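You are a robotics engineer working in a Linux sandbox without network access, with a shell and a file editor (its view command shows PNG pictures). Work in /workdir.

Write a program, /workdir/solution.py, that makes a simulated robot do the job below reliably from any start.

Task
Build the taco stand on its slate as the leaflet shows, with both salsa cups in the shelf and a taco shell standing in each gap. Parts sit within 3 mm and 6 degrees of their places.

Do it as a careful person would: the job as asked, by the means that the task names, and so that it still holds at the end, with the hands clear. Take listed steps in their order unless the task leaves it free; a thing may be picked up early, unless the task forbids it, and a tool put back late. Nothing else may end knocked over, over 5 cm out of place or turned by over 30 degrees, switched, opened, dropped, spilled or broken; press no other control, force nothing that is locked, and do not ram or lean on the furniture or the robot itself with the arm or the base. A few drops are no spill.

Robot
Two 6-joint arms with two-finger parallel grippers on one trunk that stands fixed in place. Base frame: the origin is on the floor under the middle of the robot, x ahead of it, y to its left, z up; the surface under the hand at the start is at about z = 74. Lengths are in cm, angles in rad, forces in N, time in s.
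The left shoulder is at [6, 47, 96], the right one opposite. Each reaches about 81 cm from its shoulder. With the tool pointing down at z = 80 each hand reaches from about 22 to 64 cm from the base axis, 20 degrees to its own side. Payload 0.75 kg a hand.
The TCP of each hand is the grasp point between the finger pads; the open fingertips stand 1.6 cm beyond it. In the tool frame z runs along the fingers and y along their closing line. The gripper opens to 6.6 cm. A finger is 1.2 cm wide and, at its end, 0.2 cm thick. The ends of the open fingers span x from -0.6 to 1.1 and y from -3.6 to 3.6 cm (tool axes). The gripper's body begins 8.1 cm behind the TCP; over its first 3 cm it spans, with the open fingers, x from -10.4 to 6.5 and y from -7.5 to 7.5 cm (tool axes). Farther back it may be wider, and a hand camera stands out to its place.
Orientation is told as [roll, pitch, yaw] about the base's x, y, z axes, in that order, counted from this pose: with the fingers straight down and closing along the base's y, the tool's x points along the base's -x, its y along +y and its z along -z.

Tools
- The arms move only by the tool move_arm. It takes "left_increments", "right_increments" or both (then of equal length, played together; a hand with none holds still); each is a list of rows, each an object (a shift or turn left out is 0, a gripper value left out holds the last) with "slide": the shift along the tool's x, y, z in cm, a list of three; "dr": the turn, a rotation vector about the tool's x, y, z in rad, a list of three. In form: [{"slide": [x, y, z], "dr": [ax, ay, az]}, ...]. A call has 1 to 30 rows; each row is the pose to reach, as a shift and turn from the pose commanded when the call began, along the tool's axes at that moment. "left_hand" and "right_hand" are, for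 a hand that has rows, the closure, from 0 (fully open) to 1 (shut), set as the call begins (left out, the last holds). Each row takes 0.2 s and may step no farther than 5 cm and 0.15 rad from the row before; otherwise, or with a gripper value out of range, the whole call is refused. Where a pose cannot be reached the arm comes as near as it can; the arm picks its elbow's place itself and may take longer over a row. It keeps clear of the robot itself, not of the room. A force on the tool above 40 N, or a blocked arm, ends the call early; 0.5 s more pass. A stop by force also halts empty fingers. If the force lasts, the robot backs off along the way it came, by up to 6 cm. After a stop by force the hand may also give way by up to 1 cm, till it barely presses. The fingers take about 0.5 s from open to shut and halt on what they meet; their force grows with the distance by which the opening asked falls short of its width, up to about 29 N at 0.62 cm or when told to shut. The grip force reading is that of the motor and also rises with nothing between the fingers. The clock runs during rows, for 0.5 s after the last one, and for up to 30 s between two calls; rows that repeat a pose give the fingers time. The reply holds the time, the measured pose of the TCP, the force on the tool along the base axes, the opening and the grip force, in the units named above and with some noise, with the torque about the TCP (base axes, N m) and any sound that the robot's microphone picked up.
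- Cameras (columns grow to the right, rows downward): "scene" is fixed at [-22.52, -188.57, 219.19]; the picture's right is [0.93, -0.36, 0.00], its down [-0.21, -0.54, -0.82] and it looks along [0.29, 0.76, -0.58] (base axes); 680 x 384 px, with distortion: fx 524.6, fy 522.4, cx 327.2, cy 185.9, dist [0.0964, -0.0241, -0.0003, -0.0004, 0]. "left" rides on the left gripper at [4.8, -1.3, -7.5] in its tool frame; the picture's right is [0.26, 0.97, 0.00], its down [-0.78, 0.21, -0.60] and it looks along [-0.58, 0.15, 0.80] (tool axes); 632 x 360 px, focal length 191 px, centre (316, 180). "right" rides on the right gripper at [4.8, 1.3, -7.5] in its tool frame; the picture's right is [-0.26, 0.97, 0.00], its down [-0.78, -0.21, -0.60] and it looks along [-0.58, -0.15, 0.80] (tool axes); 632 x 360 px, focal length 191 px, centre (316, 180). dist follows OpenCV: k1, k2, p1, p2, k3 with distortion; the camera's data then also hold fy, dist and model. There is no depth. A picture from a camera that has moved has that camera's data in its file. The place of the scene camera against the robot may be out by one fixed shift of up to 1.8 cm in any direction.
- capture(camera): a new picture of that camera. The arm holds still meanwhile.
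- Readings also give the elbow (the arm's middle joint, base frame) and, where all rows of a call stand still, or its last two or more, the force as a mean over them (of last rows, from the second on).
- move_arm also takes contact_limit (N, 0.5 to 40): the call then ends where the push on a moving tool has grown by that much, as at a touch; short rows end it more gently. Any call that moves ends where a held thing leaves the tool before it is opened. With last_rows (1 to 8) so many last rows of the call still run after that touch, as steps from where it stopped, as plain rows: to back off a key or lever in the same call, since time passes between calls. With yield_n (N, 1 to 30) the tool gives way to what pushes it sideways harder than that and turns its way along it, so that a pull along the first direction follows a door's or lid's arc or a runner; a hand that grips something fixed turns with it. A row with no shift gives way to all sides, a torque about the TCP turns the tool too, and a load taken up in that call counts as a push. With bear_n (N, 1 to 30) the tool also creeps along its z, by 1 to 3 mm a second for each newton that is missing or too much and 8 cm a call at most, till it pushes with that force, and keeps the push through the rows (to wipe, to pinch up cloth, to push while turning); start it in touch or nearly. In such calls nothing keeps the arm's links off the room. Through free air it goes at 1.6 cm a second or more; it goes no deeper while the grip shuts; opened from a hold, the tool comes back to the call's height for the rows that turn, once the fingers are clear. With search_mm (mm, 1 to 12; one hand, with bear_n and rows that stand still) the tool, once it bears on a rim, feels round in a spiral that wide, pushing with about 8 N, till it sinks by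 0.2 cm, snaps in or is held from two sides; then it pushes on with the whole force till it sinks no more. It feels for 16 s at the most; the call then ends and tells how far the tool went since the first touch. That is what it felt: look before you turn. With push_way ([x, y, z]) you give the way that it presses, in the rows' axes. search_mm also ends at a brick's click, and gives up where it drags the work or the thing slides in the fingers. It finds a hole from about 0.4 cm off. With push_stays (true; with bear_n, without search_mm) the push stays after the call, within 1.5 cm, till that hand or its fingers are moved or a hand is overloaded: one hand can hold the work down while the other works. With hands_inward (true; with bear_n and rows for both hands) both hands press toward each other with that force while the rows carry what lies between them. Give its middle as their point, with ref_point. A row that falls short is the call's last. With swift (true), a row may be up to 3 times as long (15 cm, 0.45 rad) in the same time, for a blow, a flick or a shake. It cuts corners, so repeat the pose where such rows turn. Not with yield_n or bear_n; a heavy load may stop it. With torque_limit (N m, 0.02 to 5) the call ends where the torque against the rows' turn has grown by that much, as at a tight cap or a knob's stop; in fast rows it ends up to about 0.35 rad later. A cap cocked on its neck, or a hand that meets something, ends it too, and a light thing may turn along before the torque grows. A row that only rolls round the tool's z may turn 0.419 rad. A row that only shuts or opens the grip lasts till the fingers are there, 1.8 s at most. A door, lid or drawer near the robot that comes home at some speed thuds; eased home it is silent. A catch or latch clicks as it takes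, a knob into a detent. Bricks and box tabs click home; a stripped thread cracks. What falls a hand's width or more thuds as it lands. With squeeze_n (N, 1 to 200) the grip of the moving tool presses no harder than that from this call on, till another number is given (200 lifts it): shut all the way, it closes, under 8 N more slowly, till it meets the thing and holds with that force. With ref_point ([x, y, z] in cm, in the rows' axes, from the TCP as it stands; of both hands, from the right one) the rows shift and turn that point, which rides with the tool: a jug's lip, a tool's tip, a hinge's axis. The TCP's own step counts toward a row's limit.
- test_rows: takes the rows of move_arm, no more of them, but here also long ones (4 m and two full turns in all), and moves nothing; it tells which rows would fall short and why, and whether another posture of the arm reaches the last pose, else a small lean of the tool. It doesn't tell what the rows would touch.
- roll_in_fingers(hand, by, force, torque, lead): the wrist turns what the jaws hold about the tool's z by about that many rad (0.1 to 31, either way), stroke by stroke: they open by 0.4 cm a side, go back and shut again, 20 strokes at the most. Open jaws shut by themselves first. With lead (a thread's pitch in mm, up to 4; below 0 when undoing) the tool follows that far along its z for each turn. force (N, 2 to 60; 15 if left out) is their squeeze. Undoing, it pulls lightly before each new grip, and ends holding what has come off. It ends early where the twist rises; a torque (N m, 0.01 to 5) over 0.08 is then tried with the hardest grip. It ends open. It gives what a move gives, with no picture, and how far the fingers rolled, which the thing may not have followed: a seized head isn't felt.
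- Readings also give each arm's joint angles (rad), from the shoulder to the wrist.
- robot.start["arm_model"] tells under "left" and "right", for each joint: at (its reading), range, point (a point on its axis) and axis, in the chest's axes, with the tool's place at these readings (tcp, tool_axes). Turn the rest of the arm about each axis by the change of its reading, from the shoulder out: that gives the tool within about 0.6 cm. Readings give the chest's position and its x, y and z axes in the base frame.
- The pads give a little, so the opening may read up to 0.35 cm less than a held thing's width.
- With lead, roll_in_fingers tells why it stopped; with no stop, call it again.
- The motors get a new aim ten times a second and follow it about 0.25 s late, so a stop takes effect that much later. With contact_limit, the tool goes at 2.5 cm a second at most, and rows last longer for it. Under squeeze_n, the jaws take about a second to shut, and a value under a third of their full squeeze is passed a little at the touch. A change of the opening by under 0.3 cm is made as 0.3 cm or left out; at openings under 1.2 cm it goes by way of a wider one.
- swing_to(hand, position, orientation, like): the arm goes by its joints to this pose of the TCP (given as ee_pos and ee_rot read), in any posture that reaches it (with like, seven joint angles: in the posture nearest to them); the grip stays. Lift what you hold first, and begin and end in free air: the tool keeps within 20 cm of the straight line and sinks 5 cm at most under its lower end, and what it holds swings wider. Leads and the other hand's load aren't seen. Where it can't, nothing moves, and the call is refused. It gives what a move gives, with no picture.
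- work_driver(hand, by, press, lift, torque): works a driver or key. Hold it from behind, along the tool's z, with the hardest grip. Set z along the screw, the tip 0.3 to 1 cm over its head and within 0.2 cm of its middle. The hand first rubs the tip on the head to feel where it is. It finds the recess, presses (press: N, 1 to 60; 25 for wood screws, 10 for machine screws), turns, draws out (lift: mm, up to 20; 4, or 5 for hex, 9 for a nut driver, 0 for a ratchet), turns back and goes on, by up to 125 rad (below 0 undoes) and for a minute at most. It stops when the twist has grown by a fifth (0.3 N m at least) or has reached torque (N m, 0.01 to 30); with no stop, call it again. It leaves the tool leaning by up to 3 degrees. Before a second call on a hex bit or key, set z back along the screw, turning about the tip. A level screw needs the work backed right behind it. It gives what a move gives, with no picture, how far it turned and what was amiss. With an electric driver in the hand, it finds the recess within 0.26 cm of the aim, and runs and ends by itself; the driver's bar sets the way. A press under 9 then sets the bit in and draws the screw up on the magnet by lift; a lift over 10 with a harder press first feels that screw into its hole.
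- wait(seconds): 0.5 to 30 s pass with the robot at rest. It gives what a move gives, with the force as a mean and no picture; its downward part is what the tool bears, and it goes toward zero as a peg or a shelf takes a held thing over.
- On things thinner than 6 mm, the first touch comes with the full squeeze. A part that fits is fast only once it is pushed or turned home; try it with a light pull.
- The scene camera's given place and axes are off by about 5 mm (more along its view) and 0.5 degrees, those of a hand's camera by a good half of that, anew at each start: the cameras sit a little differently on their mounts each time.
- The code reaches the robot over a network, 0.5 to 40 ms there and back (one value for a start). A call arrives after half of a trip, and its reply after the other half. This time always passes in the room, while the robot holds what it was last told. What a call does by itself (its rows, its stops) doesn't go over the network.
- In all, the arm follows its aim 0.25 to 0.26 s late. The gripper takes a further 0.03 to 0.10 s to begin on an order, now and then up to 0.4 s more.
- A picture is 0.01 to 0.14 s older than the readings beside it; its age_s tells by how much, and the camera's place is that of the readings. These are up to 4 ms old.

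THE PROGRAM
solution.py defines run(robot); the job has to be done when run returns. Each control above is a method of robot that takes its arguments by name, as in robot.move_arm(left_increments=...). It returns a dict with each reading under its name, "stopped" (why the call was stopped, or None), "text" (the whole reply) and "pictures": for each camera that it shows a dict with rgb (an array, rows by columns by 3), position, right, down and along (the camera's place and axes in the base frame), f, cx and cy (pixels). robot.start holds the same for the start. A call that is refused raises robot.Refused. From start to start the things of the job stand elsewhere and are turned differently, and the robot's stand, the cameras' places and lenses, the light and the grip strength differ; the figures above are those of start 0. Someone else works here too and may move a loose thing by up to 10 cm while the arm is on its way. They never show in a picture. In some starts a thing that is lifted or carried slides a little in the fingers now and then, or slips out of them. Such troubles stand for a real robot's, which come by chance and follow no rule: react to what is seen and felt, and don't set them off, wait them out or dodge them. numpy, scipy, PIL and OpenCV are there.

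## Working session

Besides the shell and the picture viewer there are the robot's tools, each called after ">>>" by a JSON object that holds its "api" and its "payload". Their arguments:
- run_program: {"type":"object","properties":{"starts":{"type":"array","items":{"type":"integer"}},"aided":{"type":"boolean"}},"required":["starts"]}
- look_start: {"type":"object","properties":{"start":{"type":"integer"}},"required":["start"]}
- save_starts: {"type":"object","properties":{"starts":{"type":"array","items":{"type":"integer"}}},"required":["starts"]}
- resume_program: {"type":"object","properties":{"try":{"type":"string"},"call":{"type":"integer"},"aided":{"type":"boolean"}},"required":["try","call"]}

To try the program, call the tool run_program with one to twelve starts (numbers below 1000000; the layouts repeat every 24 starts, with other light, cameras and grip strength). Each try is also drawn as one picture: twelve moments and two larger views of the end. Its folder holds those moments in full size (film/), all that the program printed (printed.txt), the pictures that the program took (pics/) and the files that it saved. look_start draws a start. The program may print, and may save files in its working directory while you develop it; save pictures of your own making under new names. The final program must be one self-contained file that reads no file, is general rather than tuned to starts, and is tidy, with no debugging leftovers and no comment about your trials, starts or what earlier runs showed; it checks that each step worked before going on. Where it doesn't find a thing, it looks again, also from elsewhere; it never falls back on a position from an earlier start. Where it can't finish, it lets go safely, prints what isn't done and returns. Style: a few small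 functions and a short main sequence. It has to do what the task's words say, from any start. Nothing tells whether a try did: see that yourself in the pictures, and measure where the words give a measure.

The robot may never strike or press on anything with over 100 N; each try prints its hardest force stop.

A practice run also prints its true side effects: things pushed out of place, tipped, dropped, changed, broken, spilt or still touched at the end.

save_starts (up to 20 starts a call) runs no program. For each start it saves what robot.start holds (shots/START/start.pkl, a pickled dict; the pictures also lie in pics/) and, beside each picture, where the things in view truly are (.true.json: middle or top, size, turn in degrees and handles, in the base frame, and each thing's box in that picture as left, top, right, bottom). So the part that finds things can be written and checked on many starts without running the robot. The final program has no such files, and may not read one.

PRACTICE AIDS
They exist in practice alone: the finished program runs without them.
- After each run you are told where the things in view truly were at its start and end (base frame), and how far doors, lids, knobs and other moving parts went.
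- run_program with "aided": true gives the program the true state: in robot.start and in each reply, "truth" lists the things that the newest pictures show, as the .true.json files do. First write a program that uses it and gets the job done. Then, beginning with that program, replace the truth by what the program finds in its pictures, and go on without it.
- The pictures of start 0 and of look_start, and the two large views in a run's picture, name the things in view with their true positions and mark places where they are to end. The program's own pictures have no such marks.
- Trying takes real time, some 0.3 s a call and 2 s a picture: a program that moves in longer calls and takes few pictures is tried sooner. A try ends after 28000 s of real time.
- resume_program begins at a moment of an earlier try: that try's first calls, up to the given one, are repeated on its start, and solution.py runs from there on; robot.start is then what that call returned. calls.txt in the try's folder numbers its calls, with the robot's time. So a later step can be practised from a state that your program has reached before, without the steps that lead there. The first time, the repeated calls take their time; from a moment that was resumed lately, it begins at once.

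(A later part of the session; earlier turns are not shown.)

>>> {"api": "run_program", "payload": {"starts": [66,67,69,70,71,72,73,74,75,78,80,85], "aided": true}}

```text
start 66: the program ran to its end; ended at 1206 s after 696 calls; force stops 0; side effects: none; picture: runs/014_start66/film.png
truly, at the start (base frame, cm): slate base middle [53.1, -5.5, 74.8], turned -89.0 degrees; slotted rail middle [27.3, -10.7, 76.7], turned -82.0 degrees; slotted rail middle [31.5, -10.1, 76.7], turned -82.0 degrees; green divider middle [53.1, 30.8, 78.0], turned 8.0 degrees; green divider middle [53.7, 27.1, 78.0], turned 8.0 degrees; green divider middle [54.2, 23.3, 78.0], turned 8.0 degrees; green divider middle [54.8, 19.5, 78.0], turned 8.0 degrees; green divider middle [55.3, 15.8, 78.0], turned 8.0 degrees; red cup shelf middle [34.4, 15.0, 75.6], turned 1.0 degrees; salsa cup middle [30.7, -34.3, 76.5], turned -178.0 degrees; salsa cup middle [36.3, -49.7, 76.5], turned -96.0 degrees; taco shell middle [47.4, -27.1, 77.1], turned -86.0 degrees; taco shell middle [46.1, -32.9, 77.1], turned -88.0 degrees; taco shell middle [41.4, -40.9, 77.1], turned -63.0 degrees; taco shell middle [67.6, -39.9, 77.1], turned 128.0 degrees; shelf rest middle [34.4, 15.0, 74.6], turned -89.0 degrees
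truly, at the end (base frame, cm): slate base middle [53.1, -5.5, 74.8], turned -89.0 degrees; slotted rail middle [50.9, -5.6, 76.9], turned -89.0 degrees; slotted rail middle [55.3, -5.5, 76.9], turned -89.0 degrees; green divider middle [53.1, -11.2, 79.0], turned -179.0 degrees; green divider middle [53.1, -6.5, 79.0], turned -179.0 degrees; green divider middle [53.0, -1.9, 79.0], turned -179.0 degrees; green divider middle [52.9, 7.3, 79.0], turned 1.0 degrees; green divider middle [53.0, 2.7, 79.0], turned 1.0 degrees; red cup shelf middle [53.2, -16.4, 78.6], turned -89.0 degrees; salsa cup middle [47.9, -16.5, 78.1], turned -58.0 degrees; salsa cup middle [58.4, -16.2, 78.1], turned 40.0 degrees; taco shell middle [53.0, -4.3, 81.3], turned 91.0 degrees; taco shell middle [53.1, -8.8, 81.3], turned 91.0 degrees; taco shell middle [53.1, 0.3, 81.3], turned 90.0 degrees; taco shell middle [53.0, 5.0, 81.3], turned 90.0 degrees; shelf rest middle [34.4, 14.9, 74.6], turned -89.0 degrees
Setback: the stand is not where it was
Setback: the divider is not where it was
Setback: the right arm has no free way
Setback: the shell is not where it was
r0.04 r0.06 d0.10 d0.11 d0.11 d0.10 d0.22 s0.13 c0.21 c0.13 s0.13 s0.23 s0.21 s0.12
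The taco stand is built.
calls 697 wall 1934 sim 1206 done 14

start 67: the program ran to its end; ended at 1155 s after 680 calls; force stops 0; side effects: none; picture: runs/014_start67/film.png
truly, at the start (base frame, cm): slate base middle [56.0, -4.2, 74.8], turned 105.0 degrees; slotted rail middle [33.5, -1.1, 76.7], turned -76.0 degrees; slotted rail middle [37.5, -0.1, 76.7], turned -76.0 degrees; green divider middle [58.9, 33.4, 78.0], turned -7.0 degrees; green divider middle [58.5, 29.6, 78.0], turned -7.0 degrees; green divider middle [58.0, 25.8, 78.0], turned -7.0 degrees; green divider middle [57.6, 22.0, 78.0], turned -7.0 degrees; green divider middle [57.2, 18.3, 78.0], turned -7.0 degrees; red cup shelf middle [39.9, 23.4, 75.6], turned 7.0 degrees; salsa cup middle [30.0, -19.6, 76.5], turned 78.0 degrees; salsa cup middle [49.3, -37.5, 76.5], turned 124.0 degrees; taco shell middle [48.1, -27.4, 77.1], turned -71.0 degrees; taco shell middle [65.1, -31.1, 77.1], turned 118.0 degrees; taco shell middle [34.7, -35.1, 77.1], turned 10.0 degrees; taco shell middle [60.8, -49.1, 77.1], turned -49.0 degrees; rail rack middle [35.5, -0.6, 74.8], turned 14.0 degrees
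truly, at the end (base frame, cm): slate base middle [56.0, -4.2, 74.8], turned 105.0 degrees; slotted rail middle [58.1, -3.5, 76.9], turned -75.0 degrees; slotted rail middle [53.8, -4.7, 76.9], turned -75.0 degrees; green divider middle [57.4, -9.5, 79.0], turned -165.0 degrees; green divider middle [56.2, -5.1, 79.0], turned -165.0 degrees; green divider middle [55.0, -0.6, 79.0], turned -165.0 degrees; green divider middle [53.8, 3.8, 79.0], turned 15.0 degrees; green divider middle [52.6, 8.2, 79.0], turned 15.0 degrees; red cup shelf middle [58.8, -14.5, 78.6], turned -75.0 degrees; salsa cup middle [64.0, -13.2, 78.1], turned -6.0 degrees; salsa cup middle [53.7, -16.0, 78.1], turned -31.0 degrees; taco shell middle [56.7, -7.3, 81.3], turned -75.0 degrees; taco shell middle [54.3, 1.5, 81.3], turned 106.0 degrees; taco shell middle [53.0, 5.9, 81.3], turned 105.0 degrees; taco shell middle [55.6, -3.0, 81.3], turned -74.0 degrees; divider rack middle [58.0, 25.5, 74.8], turned -97.0 degrees
Setback: the shell is not where it was
r0.13 r0.10 d0.09 d0.05 d0.05 d0.05 d0.03 s0.13 c0.09 c0.04 s0.29 s0.18 s0.16 s0.13
The taco stand is built.
calls 681 wall 1957 sim 1155 done 13

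start 69: the program ran to its end; ended at 1172 s after 709 calls; force stops 0; side effects: none; picture: runs/014_start69/film.png
truly, at the start (base frame, cm): slate base middle [46.5, 3.8, 74.8], turned 84.0 degrees; slotted rail middle [25.4, 7.1, 76.7], turned -94.0 degrees; slotted rail middle [29.6, 6.7, 76.7], turned -94.0 degrees; green divider middle [50.1, 42.7, 78.0], turned -7.0 degrees; green divider middle [49.7, 38.9, 78.0], turned -7.0 degrees; green divider middle [49.2, 35.1, 78.0], turned -7.0 degrees; green divider middle [48.7, 31.3, 78.0], turned -7.0 degrees; green divider middle [48.3, 27.6, 78.0], turned -7.0 degrees; red cup shelf middle [35.4, 36.0, 75.6], turned 20.0 degrees; salsa cup middle [25.7, -15.7, 76.5], turned 138.0 degrees; salsa cup middle [24.4, -23.0, 76.5], turned 7.0 degrees; taco shell middle [43.2, -22.8, 77.1], turned 130.0 degrees; taco shell middle [46.2, -43.7, 77.1], turned 138.0 degrees; taco shell middle [67.0, -26.8, 77.1], turned 58.0 degrees; taco shell middle [27.9, -36.2, 77.1], turned -107.0 degrees; rail rack middle [27.5, 6.9, 74.8], turned -4.0 degrees
truly, at the end (base frame, cm): slate base middle [46.5, 3.8, 74.8], turned 84.0 degrees; slotted rail middle [44.3, 4.0, 76.9], turned -96.0 degrees; slotted rail middle [48.7, 3.5, 76.9], turned -96.0 degrees; green divider middle [47.9, 16.5, 79.0], turned -5.0 degrees; green divider middle [47.4, 11.9, 79.0], turned 175.0 degrees; green divider middle [46.5, 2.8, 79.0], turned 175.0 degrees; green divider middle [46.0, -1.8, 79.0], turned 175.0 degrees; green divider middle [47.0, 7.3, 79.0], turned -5.0 degrees; red cup shelf middle [45.4, -7.0, 78.6], turned 84.0 degrees; salsa cup middle [50.8, -7.4, 78.1], turned 0.0 degrees; salsa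 cup middle [40.3, -6.4, 78.1], turned 70.0 degrees; taco shell middle [46.3, 0.5, 81.3], turned -96.0 degrees; taco shell middle [47.5, 14.3, 81.3], turned -96.0 degrees; taco shell middle [46.8, 5.2, 81.3], turned 84.0 degrees; taco shell middle [47.1, 9.7, 81.3], turned -98.0 degrees; shelf rest middle [35.4, 35.9, 74.6], turned -70.0 degrees
Setback: the right arm has no free way
Setback: the shell is not where it was
r0.07 r0.03 d0.14 d0.16 d0.21 d0.14 d0.15 s0.07 c0.17 c0.22 s0.12 s0.07 s0.15 s0.18
The taco stand is built.
calls 710 wall 2101 sim 1172 done 13

start 70: the program ran to its end; ended at 1269 s after 781 calls; force stops 0; side effects: none; picture: runs/014_start70/film.png
truly, at the start (base frame, cm): slate base middle [56.4, 0.6, 74.8], turned -98.0 degrees; slotted rail middle [34.0, -0.9, 76.7], turned -80.0 degrees; slotted rail middle [38.2, -0.2, 76.7], turned -80.0 degrees; green divider middle [60.1, 41.9, 78.0], turned 17.0 degrees; green divider middle [61.2, 38.3, 78.0], turned 17.0 degrees; green divider middle [62.4, 34.7, 78.0], turned 17.0 degrees; green divider middle [63.5, 31.0, 78.0], turned 17.0 degrees; green divider middle [64.6, 27.4, 78.0], turned 17.0 degrees; red cup shelf middle [46.7, 33.6, 75.6], turned 4.0 degrees; salsa cup middle [42.5, -24.4, 76.5], turned -24.0 degrees; salsa cup middle [48.9, -20.8, 76.5], turned 90.0 degrees; taco shell middle [60.6, -33.9, 77.1], turned -86.0 degrees; taco shell middle [63.2, -27.4, 77.1], turned -87.0 degrees; taco shell middle [45.6, -39.9, 77.1], turned -131.0 degrees; taco shell middle [61.6, -48.9, 77.1], turned 18.0 degrees; rail rack middle [36.1, -0.5, 74.8], turned 10.0 degrees
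truly, at the end (base frame, cm): slate base middle [56.4, 0.6, 74.8], turned -98.0 degrees; slotted rail middle [54.2, 0.8, 76.9], turned -98.0 degrees; slotted rail middle [58.5, 0.2, 76.9], turned -98.0 degrees; green divider middle [55.6, -5.0, 79.0], turned 172.0 degrees; green divider middle [56.2, -0.4, 79.0], turned -8.0 degrees; green divider middle [56.9, 4.1, 79.0], turned -8.0 degrees; green divider middle [58.1, 13.2, 79.0], turned -8.0 degrees; green divider middle [57.5, 8.7, 79.0], turned -8.0 degrees; red cup shelf middle [54.8, -10.2, 78.6], turned -98.0 degrees; salsa cup middle [60.0, -11.0, 78.1], turned 106.0 degrees; salsa cup middle [49.6, -9.4, 78.1], turned -88.0 degrees; taco shell middle [55.9, -2.7, 81.3], turned -98.0 degrees; taco shell middle [57.1, 6.3, 81.3], turned 78.0 degrees; taco shell middle [57.7, 11.0, 81.3], turned 81.0 degrees; taco shell middle [56.6, 1.8, 81.3], turned 82.0 degrees; shelf rest middle [46.8, 33.4, 74.6], turned -86.0 degrees
r0.12 r0.11 d0.20 d0.13 d0.16 d0.13 d0.16 s0.14 c0.23 c0.05 s0.20 s0.28 s0.19 s0.14
The taco stand is built.
calls 782 wall 2113 sim 1269 done 14

start 71: the program ran to its end; ended at 1638 s after 1022 calls; force stops 0; side effects: none; picture: runs/014_start71/film.png
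truly, at the start (base frame, cm): slate base middle [52.7, -15.0, 74.8], turned 77.0 degrees; slotted rail middle [29.0, -11.0, 76.7], turned -73.0 degrees; slotted rail middle [33.0, -9.8, 76.7], turned -73.0 degrees; green divider middle [53.6, 25.4, 78.0], turned -26.0 degrees; green divider middle [51.9, 22.0, 78.0], turned -26.0 degrees; green divider middle [50.2, 18.6, 78.0], turned -26.0 degrees; green divider middle [48.6, 15.2, 78.0], turned -26.0 degrees; green divider middle [46.9, 11.8, 78.0], turned -26.0 degrees; red cup shelf middle [35.9, 13.5, 75.6], turned -6.0 degrees; salsa cup middle [44.3, -36.8, 76.5], turned 80.0 degrees; salsa cup middle [25.7, -37.1, 76.5], turned 54.0 degrees; taco shell middle [30.4, -51.9, 77.1], turned -118.0 degrees; taco shell middle [55.7, -38.3, 77.1], turned -102.0 degrees; taco shell middle [50.6, -47.6, 77.1], turned -77.0 degrees; taco shell middle [57.0, -63.9, 77.1], turned -52.0 degrees; shelf rest middle [35.9, 13.5, 74.6], turned -96.0 degrees
truly, at the end (base frame, cm): slate base middle [52.8, -15.0, 74.8], turned 77.0 degrees; slotted rail middle [50.7, -14.4, 76.9], turned -103.0 degrees; slotted rail middle [54.9, -15.4, 76.9], turned -103.0 degrees; green divider middle [53.6, -11.4, 79.0], turned 167.0 degrees; green divider middle [51.5, -20.3, 79.0], turned 167.0 degrees; green divider middle [54.7, -6.9, 79.0], turned 167.0 degrees; green divider middle [55.7, -2.5, 79.0], turned -13.0 degrees; red cup shelf middle [50.4, -25.4, 78.6], turned -103.0 degrees; salsa cup middle [55.7, -26.6, 78.1], turned 130.0 degrees; salsa cup middle [45.3, -24.1, 78.1], turned 152.0 degrees; taco shell middle [55.1, -4.6, 81.3], turned 76.0 degrees; taco shell middle [52.0, -18.1, 81.3], turned -104.0 degrees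; taco shell middle [53.4, -13.6, 81.3], turned -104.0 degrees; taco shell middle [54.4, -9.2, 81.3], turned 77.0 degrees; divider rack middle [50.3, 18.6, 74.8], turned -117.0 degrees; rail rack middle [31.7, -10.2, 74.8], turned 17.0 degrees
Setback: the stand is not where it was
Setback: the right arm was stopped: stopped in row 7 (right hand): the held thing left the tool; the commanded pose is now the measured one
Setback: the shell is not where it was
Setback: the shell is not where it was
Setback: the shell is not where it was
Setback: the shell is not where it was
Setback: the shell does not go in
r0.10 r0.11 d0.07 d0.04 d0.03 d0.02 d0.09 s0.13 c0.19 c0.25 s0.11 s0.26 s0.29 s0.08
The taco stand is built.
calls 1023 wall 2643 sim 1638 done 14

start 72: the program ran to its end; ended at 1110 s after 678 calls; force stops 0; side effects: none; picture: runs/014_start72/film.png
truly, at the start (base frame, cm): slate base middle [48.6, -4.7, 74.8], turned 76.0 degrees; slotted rail middle [27.8, -11.5, 76.7], turned -91.0 degrees; slotted rail middle [32.0, -11.5, 76.7], turned -91.0 degrees; green divider middle [60.9, 33.8, 78.0], turned -19.0 degrees; green divider middle [59.6, 30.2, 78.0], turned -19.0 degrees; green divider middle [58.4, 26.6, 78.0], turned -19.0 degrees; green divider middle [57.1, 23.0, 78.0], turned -19.0 degrees; green divider middle [55.9, 19.4, 78.0], turned -19.0 degrees; red cup shelf middle [26.5, 20.4, 75.6], turned 9.0 degrees; salsa cup middle [26.9, -34.2, 76.5], turned -31.0 degrees; salsa cup middle [34.7, -34.8, 76.5], turned -85.0 degrees; taco shell middle [49.3, -27.2, 77.1], turned -82.0 degrees; taco shell middle [56.3, -53.8, 77.1], turned -54.0 degrees; taco shell middle [45.3, -38.4, 77.1], turned 83.0 degrees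; taco shell middle [40.2, -56.5, 77.1], turned 24.0 degrees; shelf rest middle [26.5, 20.4, 74.6], turned -81.0 degrees
truly, at the end (base frame, cm): slate base middle [48.6, -4.7, 74.8], turned 76.0 degrees; slotted rail middle [46.5, -4.1, 76.9], turned -104.0 degrees; slotted rail middle [50.8, -5.1, 76.9], turned -104.0 degrees; green divider middle [47.3, -10.1, 79.0], turned 166.0 degrees; green divider middle [51.6, 7.8, 79.0], turned -14.0 degrees; red cup shelf middle [46.1, -15.0, 78.6], turned -104.0 degrees; salsa cup middle [41.0, -13.8, 78.1], turned -108.0 degrees; salsa cup middle [51.1, -16.3, 78.1], turned -41.0 degrees; taco shell middle [47.9, -7.7, 81.3], turned 77.0 degrees; taco shell middle [50.2, 1.3, 81.3], turned -104.0 degrees; taco shell middle [48.9, -3.2, 81.3], turned -104.0 degrees; taco shell middle [51.0, 5.7, 81.3], turned 77.0 degrees; shelf rest middle [26.6, 20.4, 74.6], turned -81.0 degrees; rail rack middle [30.0, -11.5, 74.8], turned -1.0 degrees; divider rack middle [58.3, 26.4, 74.8], turned -109.0 degrees
Setback: the shell is not where it was
r0.15 r0.08 d0.12 d0.12 d0.01 d0.08 d0.07 s0.21 c0.17 c0.20 s0.20 s0.23 s0.15 s0.13
The taco stand is built.
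calls 679 wall 1950 sim 1110 done 13

start 73: the program ran to its end; ended at 1292 s after 769 calls; force stops 0; side effects: none; picture: runs/014_start73/film.png
truly, at the start (base frame, cm): slate base middle [50.6, 7.6, 74.8], turned -87.0 degrees; slotted rail middle [28.4, 3.6, 76.7], turned -93.0 degrees; slotted rail middle [32.5, 3.4, 76.7], turned -93.0 degrees; green divider middle [57.5, 44.8, 78.0], turned 3.0 degrees; green divider middle [57.7, 41.0, 78.0], turned 3.0 degrees; green divider middle [57.9, 37.2, 78.0], turned 3.0 degrees; green divider middle [58.1, 33.4, 78.0], turned 3.0 degrees; green divider middle [58.3, 29.6, 78.0], turned 3.0 degrees; red cup shelf middle [34.2, 30.7, 75.6], turned -17.0 degrees; salsa cup middle [42.7, -44.8, 76.5], turned -81.0 degrees; salsa cup middle [38.2, -29.1, 76.5], turned 167.0 degrees; taco shell middle [69.9, -15.7, 77.1], turned 48.0 degrees; taco shell middle [34.8, -17.9, 77.1], turned 91.0 degrees; taco shell middle [50.5, -22.0, 77.1], turned 177.0 degrees; taco shell middle [66.8, -39.6, 77.1], turned 174.0 degrees; rail rack middle [30.5, 3.5, 74.8], turned -3.0 degrees
truly, at the end (base frame, cm): slate base middle [50.6, 7.6, 74.8], turned -87.0 degrees; slotted rail middle [48.4, 7.5, 76.9], turned -87.0 degrees; slotted rail middle [52.8, 7.7, 76.9], turned -87.0 degrees; green divider middle [50.8, 1.9, 79.0], turned -177.0 degrees; green divider middle [50.6, 6.5, 79.0], turned 3.0 degrees; green divider middle [50.2, 15.7, 79.0], turned -177.0 degrees; green divider middle [50.0, 20.3, 79.0], turned 3.0 degrees; red cup shelf middle [51.1, -3.2, 78.6], turned 93.0 degrees; salsa cup middle [56.3, -2.8, 78.1], turned 37.0 degrees; salsa cup middle [45.8, -3.5, 78.1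], turned -94.0 degrees; taco shell middle [69.9, -15.7, 77.1], turned 48.0 degrees; taco shell middle [50.3, 13.4, 81.3], turned -88.0 degrees; taco shell middle [50.0, 18.1, 81.3], turned -88.0 degrees; taco shell middle [50.4, 8.9, 81.3], turned -87.0 degrees; shelf rest middle [34.2, 30.7, 74.6], turned -108.0 degrees; divider rack middle [57.9, 37.1, 74.8], turned -87.0 degrees
Setback: the stand is not where it was
Setback: the stand is not where it was
Setback: no way to hold the shell reaches its place
Setback: no way to hold the shell reaches its place
Setback: no way to hold the shell reaches its place
Setback: no way to hold the shell reaches its place
Setback: no way to hold the shell reaches its place
Setback: no way to hold the shell reaches its place
Setback: no way to hold the shell reaches its place
Not done: shell
calls 770 wall 2118 sim 1292 done 13

start 74: the program ran to its end; ended at 1161 s after 689 calls; force stops 0; side effects: none; picture: runs/014_start74/film.png
truly, at the start (base frame, cm): slate base middle [53.9, -8.0, 74.8], turned -79.0 degrees; slotted rail middle [31.8, -8.7, 76.7], turned -98.0 degrees; slotted rail middle [36.0, -9.3, 76.7], turned -98.0 degrees; green divider middle [60.6, 29.1, 78.0], turned 4.0 degrees; green divider middle [60.8, 25.3, 78.0], turned 4.0 degrees; green divider middle [61.0, 21.5, 78.0], turned 4.0 degrees; green divider middle [61.3, 17.7, 78.0], turned 4.0 degrees; green divider middle [61.5, 13.9, 78.0], turned 4.0 degrees; red cup shelf middle [34.6, 15.8, 75.6], turned 27.0 degrees; salsa cup middle [31.2, -30.7, 76.5], turned -108.0 degrees; salsa cup middle [43.3, -34.9, 76.5], turned 102.0 degrees; taco shell middle [32.8, -47.0, 77.1], turned -163.0 degrees; taco shell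 middle [61.6, -32.8, 77.1], turned -74.0 degrees; taco shell middle [46.0, -47.8, 77.1], turned 80.0 degrees; taco shell middle [63.4, -58.4, 77.1], turned -147.0 degrees; rail rack middle [33.9, -9.0, 74.8], turned -8.0 degrees
truly, at the end (base frame, cm): slate base middle [53.9, -8.0, 74.8], turned -79.0 degrees; slotted rail middle [56.1, -7.6, 76.9], turned -79.0 degrees; slotted rail middle [51.8, -8.4, 76.9], turned -79.0 degrees; green divider middle [54.2, -9.0, 79.0], turned -169.0 degrees; green divider middle [53.3, -4.5, 79.0], turned -169.0 degrees; green divider middle [52.4, 0.0, 79.0], turned -169.0 degrees; green divider middle [51.5, 4.5, 79.0], turned 11.0 degrees; green divider middle [55.0, -13.5, 79.0], turned -169.0 degrees; red cup shelf middle [56.0, -18.7, 78.6], turned -79.0 degrees; salsa cup middle [61.3, -17.8, 78.1], turned 57.0 degrees; salsa cup middle [50.8, -19.7, 78.1], turned -16.0 degrees; taco shell middle [52.8, -2.2, 81.3], turned 100.0 degrees; taco shell middle [53.7, -6.7, 81.3], turned -79.0 degrees; taco shell middle [54.5, -11.3, 81.3], turned 101.0 degrees; taco shell middle [51.9, 2.3, 81.3], turned -80.0 degrees; rail rack middle [34.0, -9.0, 74.8], turned -8.0 degrees
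Setback: the cup is not where it was
r0.05 r0.06 d0.17 d0.17 d0.17 d0.17 d0.11 s0.11 c0.24 c0.10 s0.11 s0.10 s0.10 s0.16
The taco stand is built.
calls 690 wall 1972 sim 1161 done 14

start 75: the program ran to its end; ended at 1444 s after 878 calls; force stops 0; side effects: taco shell2 broken; picture: runs/014_start75/film.png
truly, at the start (base frame, cm): slate base middle [50.8, -6.4, 74.8], turned -79.0 degrees; slotted rail middle [25.2, -2.3, 76.7], turned -85.0 degrees; slotted rail middle [29.4, -2.0, 76.7], turned -85.0 degrees; green divider middle [60.1, 35.5, 78.0], turned -34.0 degrees; green divider middle [58.0, 32.4, 78.0], turned -34.0 degrees; green divider middle [55.8, 29.2, 78.0], turned -34.0 degrees; green divider middle [53.7, 26.1, 78.0], turned -34.0 degrees; green divider middle [51.5, 23.0, 78.0], turned -34.0 degrees; red cup shelf middle [35.7, 26.5, 75.6], turned -26.0 degrees; salsa cup middle [45.6, -36.7, 76.5], turned -31.0 degrees; salsa cup middle [60.1, -29.9, 76.5], turned -89.0 degrees; taco shell middle [35.7, -40.6, 77.1], turned -172.0 degrees; taco shell middle [28.1, -34.8, 77.1], turned 16.0 degrees; taco shell middle [62.8, -39.8, 77.1], turned 57.0 degrees; taco shell middle [53.7, -52.6, 77.1], turned -86.0 degrees; rail rack middle [27.3, -2.1, 74.8], turned 5.0 degrees
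truly, at the end (base frame, cm): slate base middle [50.8, -6.4, 74.8], turned -79.0 degrees; slotted rail middle [48.7, -6.9, 76.9], turned -79.0 degrees; slotted rail middle [53.0, -6.0, 76.9], turned -79.0 degrees; green divider middle [48.5, 6.2, 79.0], turned 11.0 degrees; green divider middle [49.3, 1.7, 79.0], turned 11.0 degrees; green divider middle [50.2, -2.9, 79.0], turned -169.0 degrees; green divider middle [51.0, -7.4, 79.0], turned -169.0 degrees; green divider middle [51.9, -11.9, 79.0], turned -169.0 degrees; red cup shelf middle [52.7, -17.1, 78.6], turned 101.0 degrees; salsa cup middle [47.5, -18.0, 78.1], turned 54.0 degrees; salsa cup middle [58.0, -16.0, 78.1], turned -44.0 degrees; taco shell middle [48.8, 3.9, 81.3], turned 100.0 degrees; taco shell middle [51.4, -9.7, 81.3], turned -78.0 degrees; taco shell middle [50.6, -5.1, 81.3], turned 99.0 degrees; taco shell middle [49.7, -0.6, 81.3], turned 101.0 degrees; divider rack middle [55.8, 29.3, 74.8], turned -124.0 degrees
r0.06 r0.05 d0.09 d0.10 d0.03 d0.14 d0.11 s0.16 c0.08 c0.14 s0.16 s0.10 s0.19 s0.16
Setback: a part has not stayed in its place
Setback: the shell is not where it was
r0.05 r0.10 d0.17 d0.10 d0.17 d0.12 d0.11 s0.19 c0.08 c0.14 s0.11 s0.10 s0.10 s0.16
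The taco stand is built.
calls 879 wall 2320 sim 1444 done 15

start 78: the program ran to its end; ended at 1212 s after 701 calls; force stops 0; side effects: none; picture: runs/014_start78/film.png
truly, at the start (base frame, cm): slate base middle [50.2, 1.1, 74.8], turned -104.0 degrees; slotted rail middle [28.4, 3.9, 76.7], turned -75.0 degrees; slotted rail middle [32.5, 5.0, 76.7], turned -75.0 degrees; green divider middle [53.1, 39.5, 78.0], turned 14.0 degrees; green divider middle [54.1, 35.8, 78.0], turned 14.0 degrees; green divider middle [55.0, 32.1, 78.0], turned 14.0 degrees; green divider middle [56.0, 28.5, 78.0], turned 14.0 degrees; green divider middle [56.9, 24.8, 78.0], turned 14.0 degrees; red cup shelf middle [28.3, 29.7, 75.6], turned -37.0 degrees; salsa cup middle [27.1, -37.9, 76.5], turned 111.0 degrees; salsa cup middle [28.4, -27.4, 76.5], turned 174.0 degrees; taco shell middle [51.6, -21.2, 77.1], turned -85.0 degrees; taco shell middle [50.8, -29.9, 77.1], turned -105.0 degrees; taco shell middle [68.6, -37.4, 77.1], turned 180.0 degrees; taco shell middle [50.1, -41.5, 77.1], turned -120.0 degrees; rail rack middle [30.5, 4.5, 74.8], turned 15.0 degrees
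truly, at the end (base frame, cm): slate base middle [50.2, 1.1, 74.8], turned -104.0 degrees; slotted rail middle [52.3, 0.5, 76.9], turned -104.0 degrees; slotted rail middle [48.1, 1.6, 76.9], turned -104.0 degrees; green divider middle [53.4, 13.5, 79.0], turned -14.0 degrees; green divider middle [48.8, -4.4, 79.0], turned -14.0 degrees; green divider middle [50.0, 0.1, 79.0], turned -14.0 degrees; red cup shelf middle [47.5, -9.4, 78.6], turned 76.0 degrees; salsa cup middle [42.2, -8.2, 78.1], turned -111.0 degrees; salsa cup middle [52.6, -10.6, 78.1], turned 31.0 degrees; taco shell middle [50.3, 2.5, 81.3], turned -105.0 degrees; taco shell middle [51.7, 6.8, 81.3], turned 76.0 degrees; taco shell middle [49.5, -2.1, 81.3], turned -105.0 degrees; taco shell middle [52.8, 11.3, 81.3], turned 76.0 degrees; shelf rest middle [28.3, 29.7, 74.6], turned -128.0 degrees; divider rack middle [55.1, 31.9, 74.8], turned -76.0 degrees; rail rack middle [30.5, 4.5, 74.8], turned 15.0 degrees
Setback: the right arm was stopped: stopped in row 8 (right hand): the held thing left the tool; the commanded pose is now the measured one
Setback: the shell is not where it was
r0.08 r0.05 d0.14 d0.15 d0.09 d0.13 d0.18 s0.09 c0.16 c0.25 s0.09 s0.13 s0.24 s0.12
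The taco stand is built.
calls 702 wall 1988 sim 1212 done 13

start 80: the program ran to its end; ended at 1002 s after 595 calls; force stops 0; side effects: none; picture: runs/014_start80/film.png
truly, at the start (base frame, cm): slate base middle [45.0, 6.1, 74.8], turned -100.0 degrees; slotted rail middle [23.6, 0.3, 76.7], turned -98.0 degrees; slotted rail middle [27.8, -0.3, 76.7], turned -98.0 degrees; green divider middle [45.3, 43.7, 78.0], turned -11.0 degrees; green divider middle [44.6, 39.9, 78.0], turned -11.0 degrees; green divider middle [43.9, 36.2, 78.0], turned -11.0 degrees; green divider middle [43.1, 32.5, 78.0], turned -11.0 degrees; green divider middle [42.4, 28.7, 78.0], turned -11.0 degrees; red cup shelf middle [25.5, 35.2, 75.6], turned 3.0 degrees; salsa cup middle [30.6, -36.4, 76.5], turned 79.0 degrees; salsa cup middle [26.6, -22.2, 76.5], turned 30.0 degrees; taco shell middle [48.6, -16.4, 77.1], turned 96.0 degrees; taco shell middle [39.3, -23.1, 77.1], turned -98.0 degrees; taco shell middle [49.1, -31.9, 77.1], turned -78.0 degrees; taco shell middle [48.0, -41.7, 77.1], turned 75.0 degrees; rail rack middle [25.7, 0.0, 74.8], turned -8.0 degrees
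truly, at the end (base frame, cm): slate base middle [45.0, 6.1, 74.8], turned -100.0 degrees; slotted rail middle [42.9, 6.4, 76.9], turned -100.0 degrees; slotted rail middle [47.2, 5.7, 76.9], turned -100.0 degrees; green divider middle [47.1, 18.7, 79.0], turned -9.0 degrees; green divider middle [44.1, 0.5, 79.0], turned 171.0 degrees; red cup shelf middle [43.2, -4.6, 78.6], turned -100.0 degrees; salsa cup middle [37.9, -3.7, 78.1], turned -153.0 degrees; salsa cup middle [48.3, -5.6, 78.1], turned -25.0 degrees; taco shell middle [46.5, 16.5, 81.3], turned -100.0 degrees; taco shell middle [45.8, 12.0, 81.3], turned 80.0 degrees; taco shell middle [44.3, 2.8, 81.3], turned 80.0 degrees; taco shell middle [45.2, 7.3, 81.3], turned -99.0 degrees; shelf rest middle [25.5, 35.2, 74.6], turned -87.0 degrees; divider rack middle [43.9, 36.2, 74.8], turned -101.0 degrees
r0.04 r0.11 d0.17 d0.08 d0.15 d0.13 d0.19 s0.10 c0.15 c0.09 s0.34 s0.24 s0.18 s0.21
The taco stand is built.
calls 596 wall 1753 sim 1002 done 14

start 85: the program ran to its end; ended at 1256 s after 756 calls; force stops 0; side effects: none; picture: runs/014_start85/film.png
truly, at the start (base frame, cm): slate base middle [51.3, -0.5, 74.8], turned 81.0 degrees; slotted rail middle [23.9, 0.6, 76.7], turned -87.0 degrees; slotted rail middle [28.1, 0.8, 76.7], turned -87.0 degrees; green divider middle [59.5, 38.6, 78.0], turned -23.0 degrees; green divider middle [58.0, 35.1, 78.0], turned -23.0 degrees; green divider middle [56.5, 31.6, 78.0], turned -23.0 degrees; green divider middle [55.1, 28.1, 78.0], turned -23.0 degrees; green divider middle [53.6, 24.6, 78.0], turned -23.0 degrees; red cup shelf middle [36.4, 30.2, 75.6], turned 31.0 degrees; salsa cup middle [26.0, -34.8,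 76.5], turned -173.0 degrees; salsa cup middle [25.0, -42.8, 76.5], turned -52.0 degrees; taco shell middle [28.5, -24.6, 77.1], turned 45.0 degrees; taco shell middle [55.4, -30.6, 77.1], turned -98.0 degrees; taco shell middle [42.0, -44.2, 77.1], turned 99.0 degrees; taco shell middle [53.5, -42.6, 77.1], turned -166.0 degrees; rail rack middle [26.0, 0.7, 74.8], turned 3.0 degrees
truly, at the end (base frame, cm): slate base middle [51.3, -0.5, 74.8], turned 81.0 degrees; slotted rail middle [49.2, 0.0, 76.9], turned -99.0 degrees; slotted rail middle [53.6, -0.7, 76.9], turned -99.0 degrees; green divider middle [53.3, 12.2, 79.0], turned -9.0 degrees; green divider middle [52.6, 7.7, 79.0], turned -9.0 degrees; green divider middle [51.9, 3.1, 79.0], turned -9.0 degrees; green divider middle [51.2, -1.4, 79.0], turned 171.0 degrees; green divider middle [50.5, -5.9, 79.0], turned 171.0 degrees; red cup shelf middle [49.7, -11.0, 78.6], turned 82.0 degrees; salsa cup middle [55.1, -11.8, 78.1], turned 70.0 degrees; salsa cup middle [44.5, -10.3, 78.1], turned 116.0 degrees; taco shell middle [52.8, 9.9, 81.3], turned 80.0 degrees; taco shell middle [50.8, -3.5, 81.3], turned -99.0 degrees; taco shell middle [51.7, 1.0, 81.3], turned -99.0 degrees; taco shell middle [52.2, 5.4, 81.3], turned 81.0 degrees; shelf rest middle [36.5, 30.3, 74.6], turned -59.0 degrees
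Setback: the rail does not go in
Setback: the right arm has no free way
r0.19 r0.17 d0.04 d0.00 d0.06 d0.04 d0.07 s0.19 c0.31 c0.15 s0.17 s0.05 s0.22 s0.16
The taco stand is built.
calls 757 wall 2127 sim 1256 done 14
```

```bash
cd /workdir && cat > tb.sh <<'EOF'
#!/bin/bash
# tb.sh run pattern before after cols
grep -v '^ \|^$\|Traceback' runs/$1/notes.txt | grep -B${3:-3} -A${4:-1} -- "$2" | cut -c1-${5:-220}
EOF
chmod +x tb.sh; for r in 66 71 73; do echo == $r; ./tb.sh 014_start$r 'TROUBLE the stand' 3 0; done; echo; for r in 66 69 85; do echo == $r; ./tb.sh 014_start$r 'no free way' 3 0; done
```

```text
== 66
[70 124s] off [-0.34 0.03 4.58] [-0.7 0.34 0.04] TRUE [-0.44 0.07 4.59] err [0.11 -0.02 -0.01] tilt 1
[73 127s] look | l sla0.44/189 rai0.65/206 rai0.51/160 | r sla0.45/78 rai0.50/171 rai0.42/118
[73 127s] off [0.13 -0.16 1.03] [-0.34 -0.4 0.31] TRUE [0.06 -0.14 0.99] err [0.06 -0.01 0.04] tilt 0
[73 127s] TROUBLE the stand is not where it was
== 71
[138 252s] off [0.66 0.17 3.45] [0.24 -0.45 0.08] TRUE [0.74 0.08 3.4 ] err [-0.1 0.08 0.05] tilt 1
[141 254s] look | r div0.67/176 rai0.46/82 sla0.41/91 rai0.56/64 | l div0.58/145 rai0.60/201 sla0.42/65 rai0.52/107
[141 254s] off [0.57 0.09 3.29] [0.06 -0.43 0.04] TRUE [0.64 0.05 3.2 ] err [-0.09 0.04 0.08] tilt 1
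[141 254s] TROUBLE the stand is not where it was
== 73
[70 123s] off [0.07 -0.05 4.75] [-0.64 2.66 0.07] TRUE [0.18 -0.05 4.7 ] err [-0.01 0.02 0.05] tilt 3
[73 126s] look | r sla0.39/218 rai0.62/126 rai0.54/169 | l rai0.59/210 sla0.45/88 rai0.48/145
[73 126s] off [0.15 -0.2 1.35] [-0.28 -0.24 0.23] TRUE [0.07 -0.24 1.4 ] err [0.08 0.05 -0.05] tilt 0
[73 126s] TROUBLE the stand is not where it was
--
[96 179s] off [-0.12 0.02 4.28] [-0.24 0.39 0.21] TRUE [-0.12 0. 4.2 ] err [0.01 0.02 0.08] tilt 0
[99 182s] look | r sla0.44/215 rai0.63/125 rai0.58/160 | l rai0.61/208 sla0.46/88 rai0.49/146
[99 182s] off [-0.01 -0.1 1.31] [-0.23 -0.15 0.04] TRUE [-0.12 -0.1 1.3 ] err [0.11 0. 0.01] tilt 0
[99 182s] TROUBLE the stand is not where it was

== 66
[528 934s] look | r she0.53/254
[530 938s] shut shell right off [0.09 0.04 -0.04] [-0.03 0.07 0.06] width 0.14 F [0.7 0.1 -0.2]
[532 940s] look | r she0.69/180
[532 940s] TROUBLE the right arm has no free way
== 69
[417 689s] look | r sla0.64/125 rai0.56/90 rai0.65/57 she0.54/233 div0.53/126 div0.64/66 div0.66/34 rai0.52/135 cup0.51/40 she0.70/131 cup0.61/158
[419 694s] shut cup right off [0.04 -0.07 -0.16] [0.23 0.1 -0. ] width 4.07 F [-1. -0.7 -0.3]
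[421 697s] look | r cup0.50/133
[421 697s] TROUBLE the right arm has no free way
== 85
[91 152s] look | l sla0.78/197 rai0.57/227 | r sla0.72/115 rai0.54/149
[91 152s] off [0.04 0.02 0.32] [0.25 1.24 -0.03] TRUE [-0.04 0.01 0.3 ] err [0.12 -0. 0.01] tilt 1
[91 152s] TROUBLE the rail does not go in
[94 157s] TROUBLE the right arm has no free way
```

```bash
cd /workdir && for r in 66 67 69 72 74 78; do echo == $r; ./tb.sh 014_start$r 'TROUBLE the \(shell\|cup\|divider\) is not where' 3 3 170; done
```

```text
== 66
[108 188s] DONE rail
[108 188s] PLAN divider [53.28 31.21 77.98] left 0.0 tilt 14 w 0.6 left 0.3 tilt 14 w 0.6
[110 193s] look | l div0.55/138 div0.52/133 div0.54/109 div0.59/70 div0.68/66 div0.41/129
[110 193s] TROUBLE the divider is not where it was
[137 240s] STOCK missing [] open 12 (0.6, 'shell')
[137 240s] PLAN divider [54.92 19.8 78. ] left 0.2 tilt 29 w 0.6 left 0.2 tilt 29 w 0.6
[139 249s] look | l sla0.58/158 div0.48/113 div0.65/130 div0.50/127 div0.49/79 div0.60/81 div0.43/129
--
[574 1007s] PLAN shell [47.76 -26.83 77.09] right 0.0 tilt 16 w 0.2 right 1.4 tilt 16 w 0.2
[577 1014s] look | r sla0.56/154 she0.62/136 she0.57/216 she0.53/248 cup0.64/107
[580 1018s] look | r she0.63/112 sla0.42/57 she0.11/252 she0.52/219 rai0.42/19 cup0.59/105
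[580 1018s] TROUBLE the shell is not where it was
[608 1063s] shows slate [(0.46, 224), (0.44, 205), (0.45, 154)]
[608 1063s] shows shell [(0.15, 158), (0.08, 107), (0.09, 102)]
[608 1063s] seek shell 2 1.41 [40.59 -26.35 73.97]
== 67
[503 870s] PLAN shell [52.77 6.39 81.37] left 1.0 tilt 16 w 0.2 left 1.0 tilt 16 w 0.2
[505 874s] look | l sla0.48/163 rai0.47/67 rai0.46/80 div0.24/107 div0.18/30 div0.45/99 div0.45/70 div0.65/61 she0.42/246
[508 878s] look | l sla0.51/121 rai0.52/35 rai0.45/73 she0.39/265 div0.22/85 div0.40/99 div0.50/82 div0.66/83
[508 878s] TROUBLE the shell is not where it was
[536 926s] STOCK missing [] open 3 (0.7, 'cup')
[536 926s] PLAN shell [65.16 -30.57 77.06] right 0.4 tilt 30 w 0.2 right 1.6 tilt 30 w 0.2
[538 935s] look | r she0.57/157 she0.64/249
== 69
[527 864s] SET shell [0.08 -0.12 0.05] [1.05 -0.26 0.03] TRUE [0. 0.05 0.02] err [0.06 -0.22 0.04] tilt 0
[530 873s] PLAN shell [47.82 14.66 81.33] left 0.7 tilt 7 w 0.2 left 0.8 tilt 7 w 0.2
[534 885s] look | l sla0.42/151 rai0.58/100 rai0.52/108 div0.59/78 div0.51/114 div0.55/37 div0.56/104 div0.62/110 she0.42/206
[534 885s] TROUBLE the shell is not where it was
[562 933s] STOCK missing [] open 3 (0.3, 'slate')
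[562 933s] PLAN shell [28.04 -36.09 77.08] right 0.6 tilt 42 w 0.2 left 1.4 tilt 30 w 0.2 meet
[564 940s] look | r she0.59/250
== 72
[520 851s] PLAN shell [50.21 1.61 81.38] left 1.2 tilt 30 w 0.2 left 1.4 tilt 30 w 0.2
[522 858s] look | l sla0.50/121 rai0.49/83 rai0.49/84 she0.63/126 she0.53/202 div0.38/115 div0.28/37 div0.60/109 div0.70/79 she0.43/203
[525 862s] look | l sla0.46/74 rai0.44/67 rai0.47/84 she0.68/137 she0.58/223 she0.36/207 div0.40/126 div0.57/93 div0.33/31 div0.70/111
[525 862s] TROUBLE the shell is not where it was
[554 911s] STOCK missing [] open 2 (0.4, 'slate')
[554 911s] PLAN shell [45.5 -38.2 77.07] right 0.0 tilt 16 w 0.2 right 1.0 tilt 16 w 0.2
[556 917s] look | r she0.57/135 she0.62/246
== 74
[398 698s] PLAN cup [43.55 -35.19 76.52] right 0.2 tilt 29 w 4.2 right 0.9 tilt 29 w 4.2
[401 708s] look | r she0.62/133 she0.61/64 cup0.44/178
[404 712s] look | r she0.62/126 cup0.01/180 she0.68/35
[404 712s] TROUBLE the cup is not where it was
[432 759s] shows cup [(0.01, 125), (0.01, 94), (0.02, 36)]
[432 759s] seek cup 4 2.07 [48.84 -29.62 74.01]
[432 759s] STOCK missing [] open 6 (0.5, 'slate')
== 78
[595 1024s] SET shell [-0.22 -0.01 0.04] [0.07 -0.17 -0.02] TRUE [-0.23 0.01 0.02] err [0. -0.02 0.02] tilt 0
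[597 1032s] PLAN shell [50.62 1.94 81.31] left 1.1 tilt 30 w 0.2 left 1.4 tilt 30 w 0.2
[599 1038s] look | l sla0.45/128 rai0.48/64 rai0.53/69 she0.58/166 she0.41/170 she0.65/135 div0.29/112 div0.40/37 div0.48/108 she0.37/195 cup0.57/102
[599 1038s] TROUBLE the shell is not where it was
[627 1086s] shows shell [(0.45, 201), (0.41, 118), (0.32, 98)]
[627 1086s] shows shell [(0.6, 167), (0.49, 142), (0.29, 99)]
[627 1086s] STOCK missing [] open 1 (0.7, 'shell')
```

```bash
cd /workdir && ./tb.sh 014_start78 'SET shell' 9 0 190 | tail -33; echo; ./tb.sh 014_start80 'SET shell' 9 0 190 | head -22
```

```text
--
[542 954s] centre [-0.03 0.13 -0.05] -> [0.11 -0. 0.19] [0.17 -1.27 0.06]
[543 955s] centre [-0.11 0. -0.07] -> [0.1 0.05 0.16] [0.27 -1.26 0.23]
[545 955s] look | r sla0.60/50 she0.74/70 div0.64/96 she0.63/67 div0.50/97 | l sla0.52/59 rai0.52/54 rai0.61/76 she0.62/128 she0.33/197 div0.39/61 div0.49/111 div0.32/41 she0.50/228 div0.63/
[545 955s] off [0.02 -0.08 0.15] [0.22 -1.44 0.12] TRUE [-0.02 -0.13 0.12] err [-0.04 0.04 0.03] tilt 2
[546 957s] centre [-0.02 0.08 -0.03] -> [0.07 0.08 0.19] [0.31 -1.39 0.12]
[547 958s] centre [-0.07 -0.08 -0.07] -> [0.05 0.07 0.19] [0.32 -1.37 0.23]
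[548 959s] centre [-0.05 -0.07 -0.07] -> [-0.03 0.04 0.16] [0.41 -1.33 0.06]
[549 961s] centre [0.03 -0.04 -0.04] -> [0.06 0.07 0.22] [0.25 -1.48 0.21]
[553 964s] look | r sla0.63/50 she0.74/76 div0.66/96 she0.69/72 div0.51/97 | l sla0.42/64 rai0.49/52 rai0.55/83 she0.63/131 she0.53/216 div0.37/117 div0.50/82 div0.19/31 div0.64/96 she0.35/1
[553 964s] SET shell [0.03 0.02 0.07] [-0.06 -0.69 -0.05] TRUE [0.08 -0.11 0.02] err [-0.09 0.13 0.05] tilt 0
--
[584 1014s] centre [0. -0.03 -0.14] -> [0. 0.02 0.26] [0.17 -0.31 -0.28]
[585 1015s] centre [-0. -0.02 -0.14] -> [-0.02 -0.12 0.06] [-0.05 -0.27 -0.24]
[587 1015s] look | l sla0.65/18 she0.51/32 div0.54/38 she0.55/213 she0.53/197 cup0.43/79 she0.53/147 | r sla0.29/36 rai0.60/44 rai0.51/87 she0.57/268 she0.60/202 she0.51/161 div0.33/69 she0.
[587 1015s] off [-0.19 -0.15 0.05] [-0.1 -0.33 -0.24] TRUE [-0.18 -0.18 0.02] err [-0.02 0.04 0.03] tilt 0
[588 1017s] centre [0.19 0.15 0.07] -> [0.13 0.01 0.24] [0.53 -0.56 -0.28]
[589 1018s] centre [-0.13 -0.01 -0.12] -> [0.08 -0.09 0.11] [0.54 -0.54 -0.44]
[590 1019s] centre [-0.08 0.09 0.01] -> [0.1 -0.02 0.11] [0.62 -0.79 -0.11]
[591 1021s] centre [-0.1 0.02 0.01] -> [0.02 0.02 0.15] [0.69 -0.9 -0.13]
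[595 1024s] look | l sla0.59/25 she0.64/61 div0.56/62 she0.53/206 cup0.47/79 she0.52/234 she0.52/143 | r sla0.41/48 rai0.46/44 rai0.53/81 she0.57/209 she0.60/136 she0.49/120 div0.39/55 div0.
[595 1024s] SET shell [-0.22 -0.01 0.04] [0.07 -0.17 -0.02] TRUE [-0.23 0.01 0.02] err [0. -0.02 0.02] tilt 0
--
[674 1167s] centre [0.09 -0.14 -0.12] -> [-0.08 0.05 0.19] [0.37 0.07 -0.31]
[675 1168s] centre [0.08 -0.05 -0.07] -> [-0.08 0.03 0.23] [0.29 0.16 -0.33]
[677 1168s] look | r sla0.57/42 she0.62/17 she0.75/21 she0.73/62 div0.52/107 she0.58/111 she0.51/26 cup0.46/46 | l sla0.63/30 rai0.66/37 she0.70/146 she0.40/160 she0.57/228 she0.58/251 div0.
[677 1168s] off [-0.03 0.12 0.12] [0.2 0.19 -0.44] TRUE [-0.09 0.08 0.02] err [0.07 0.03 0.1 ] tilt 1
[678 1170s] centre [0.03 -0.12 0. ] -> [-0.09 -0.11 0.27] [-0.24 0.22 -0.44]
[679 1171s] centre [0.09 0.11 -0.15] -> [-0.06 0.05 0.25] [0.27 0.22 -0.36]
[680 1172s] centre [0.06 -0.05 -0.13] -> [-0.06 0.02 0.18] [0.18 0.25 -0.49]
[681 1173s] centre [0.06 -0.02 -0.06] -> [-0.08 -0.02 0.24] [0.23 0.41 -0.37]
[685 1177s] look | r sla0.57/42 she0.55/42 she0.73/22 she0.75/63 div0.62/112 she0.69/127 she0.51/25 cup0.46/46 | l sla0.37/63 rai0.77/28 she0.67/108 she0.57/145 she0.59/180 she0.59/194 div0.
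[685 1177s] SET shell [-0.07 0.02 0.05] [0.11 0.29 -0.08] TRUE [-0.09 0.08 0.02] err [0.04 -0.07 0.03] tilt 0

[441 746s] centre [0.03 -0.11 -0.1 ] -> [-0.08 0.1 0.2 ] [0.23 -0.12 -0.45]
[442 747s] centre [0.08 -0.1 -0.08] -> [0.02 -0.02 0.13] [0.13 -0.23 -0.39]
[444 747s] look | r div0.68/94 she0.74/118 sla0.58/42 div0.43/97 | l sla0.52/96 rai0.44/62 rai0.53/68 she0.52/224 she0.65/127 div0.37/98 div0.42/124 div0.63/31 div0.48/124 div0.60/105 cup0.4
[444 747s] off [0.03 0.04 0.13] [0.1 -0.15 -0.29] TRUE [0.11 0.08 0.12] err [-0.09 -0.04 0.01] tilt 0
[445 749s] centre [-0.03 -0.04 -0.01] -> [0.01 -0.05 0.14] [0.1 -0.31 -0.32]
[446 750s] centre [-0.01 0.05 -0.02] -> [0. 0.08 0.12] [0.5 -0.29 -0.38]
[447 751s] centre [-0. -0.08 -0. ] -> [-0.01 0.08 0.14] [0.5 -0.29 -0.26]
[448 752s] centre [0.01 -0.08 -0.02] -> [0.07 -0. 0.05] [0.41 -0.3 -0.21]
[452 756s] look | r div0.67/94 sla0.58/42 she0.73/133 div0.46/96 | l sla0.48/123 rai0.40/77 rai0.46/96 she0.63/128 div0.29/122 div0.38/95 div0.77/31 div0.48/109 she0.47/212 div0.64/108 cup0.
[452 756s] SET shell [0.13 0.1 0.03] [0.06 -0.41 -0.22] TRUE [0.21 0.1 0.02] err [-0.1 0. 0.01] tilt 0
--
[490 834s] press [0. 0. 0.22] w 0.00 [0.05 -0. 0.34] [-0.06 -0.12 -0.04] F [0.6 -1.1 1.5]
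[493 835s] look | r she0.76/73 sla0.47/42 div0.64/119 she0.65/101 div0.30/110 | l sla0.44/47 rai0.49/68 rai0.41/78 she0.61/107 div0.36/90 div0.41/114 she0.51/207 she0.48/225 div0.29/24 div0.
[493 835s] off [0.03 -0.05 0.33] [0.29 -0.43 -0.24] TRUE [-0.12 -0.14 0.32] err [0.12 0.08 0.01] tilt 1
[494 836s] centre [-0.03 0.05 -0.21] -> [0.06 -0.06 0.22] [-0.1 -0.57 -0.36]
[495 838s] centre [-0.06 0.06 -0.1 ] -> [0.06 -0.01 0.14] [-0.1 -0.56 -0.36]
[496 839s] centre [-0.06 0.01 -0.02] -> [0.02 0.03 0.15] [0.14 -0.59 -0.61]
[498 839s] look | r she0.74/70 sla0.51/41 div0.64/119 she0.69/104 div0.30/109 | l sla0.42/51 rai0.48/72 rai0.42/81 she0.50/206 she0.59/111 div0.34/93 she0.50/225 div0.41/117 div0.29/29 div0.
[498 839s] off [-0.04 -0.01 0.12] [0.2 -0.87 -0.63] TRUE [-0.22 -0.16 0.12] err [0.13 0.14 0. ] tilt 1
[502 843s] look | r she0.76/89 sla0.52/41 div0.65/119 she0.70/124 div0.29/108 | l sla0.40/69 rai0.50/78 rai0.40/74 she0.64/95 she0.53/203 div0.38/120 div0.38/90 div0.29/31 she0.40/203 div0.4
[502 843s] SET shell [-0.08 0.01 0.07] [0.38 -0.21 -0.86] TRUE [-0.12 -0.14 0.02] err [0.03 0.13 0.05] tilt 0
--
```

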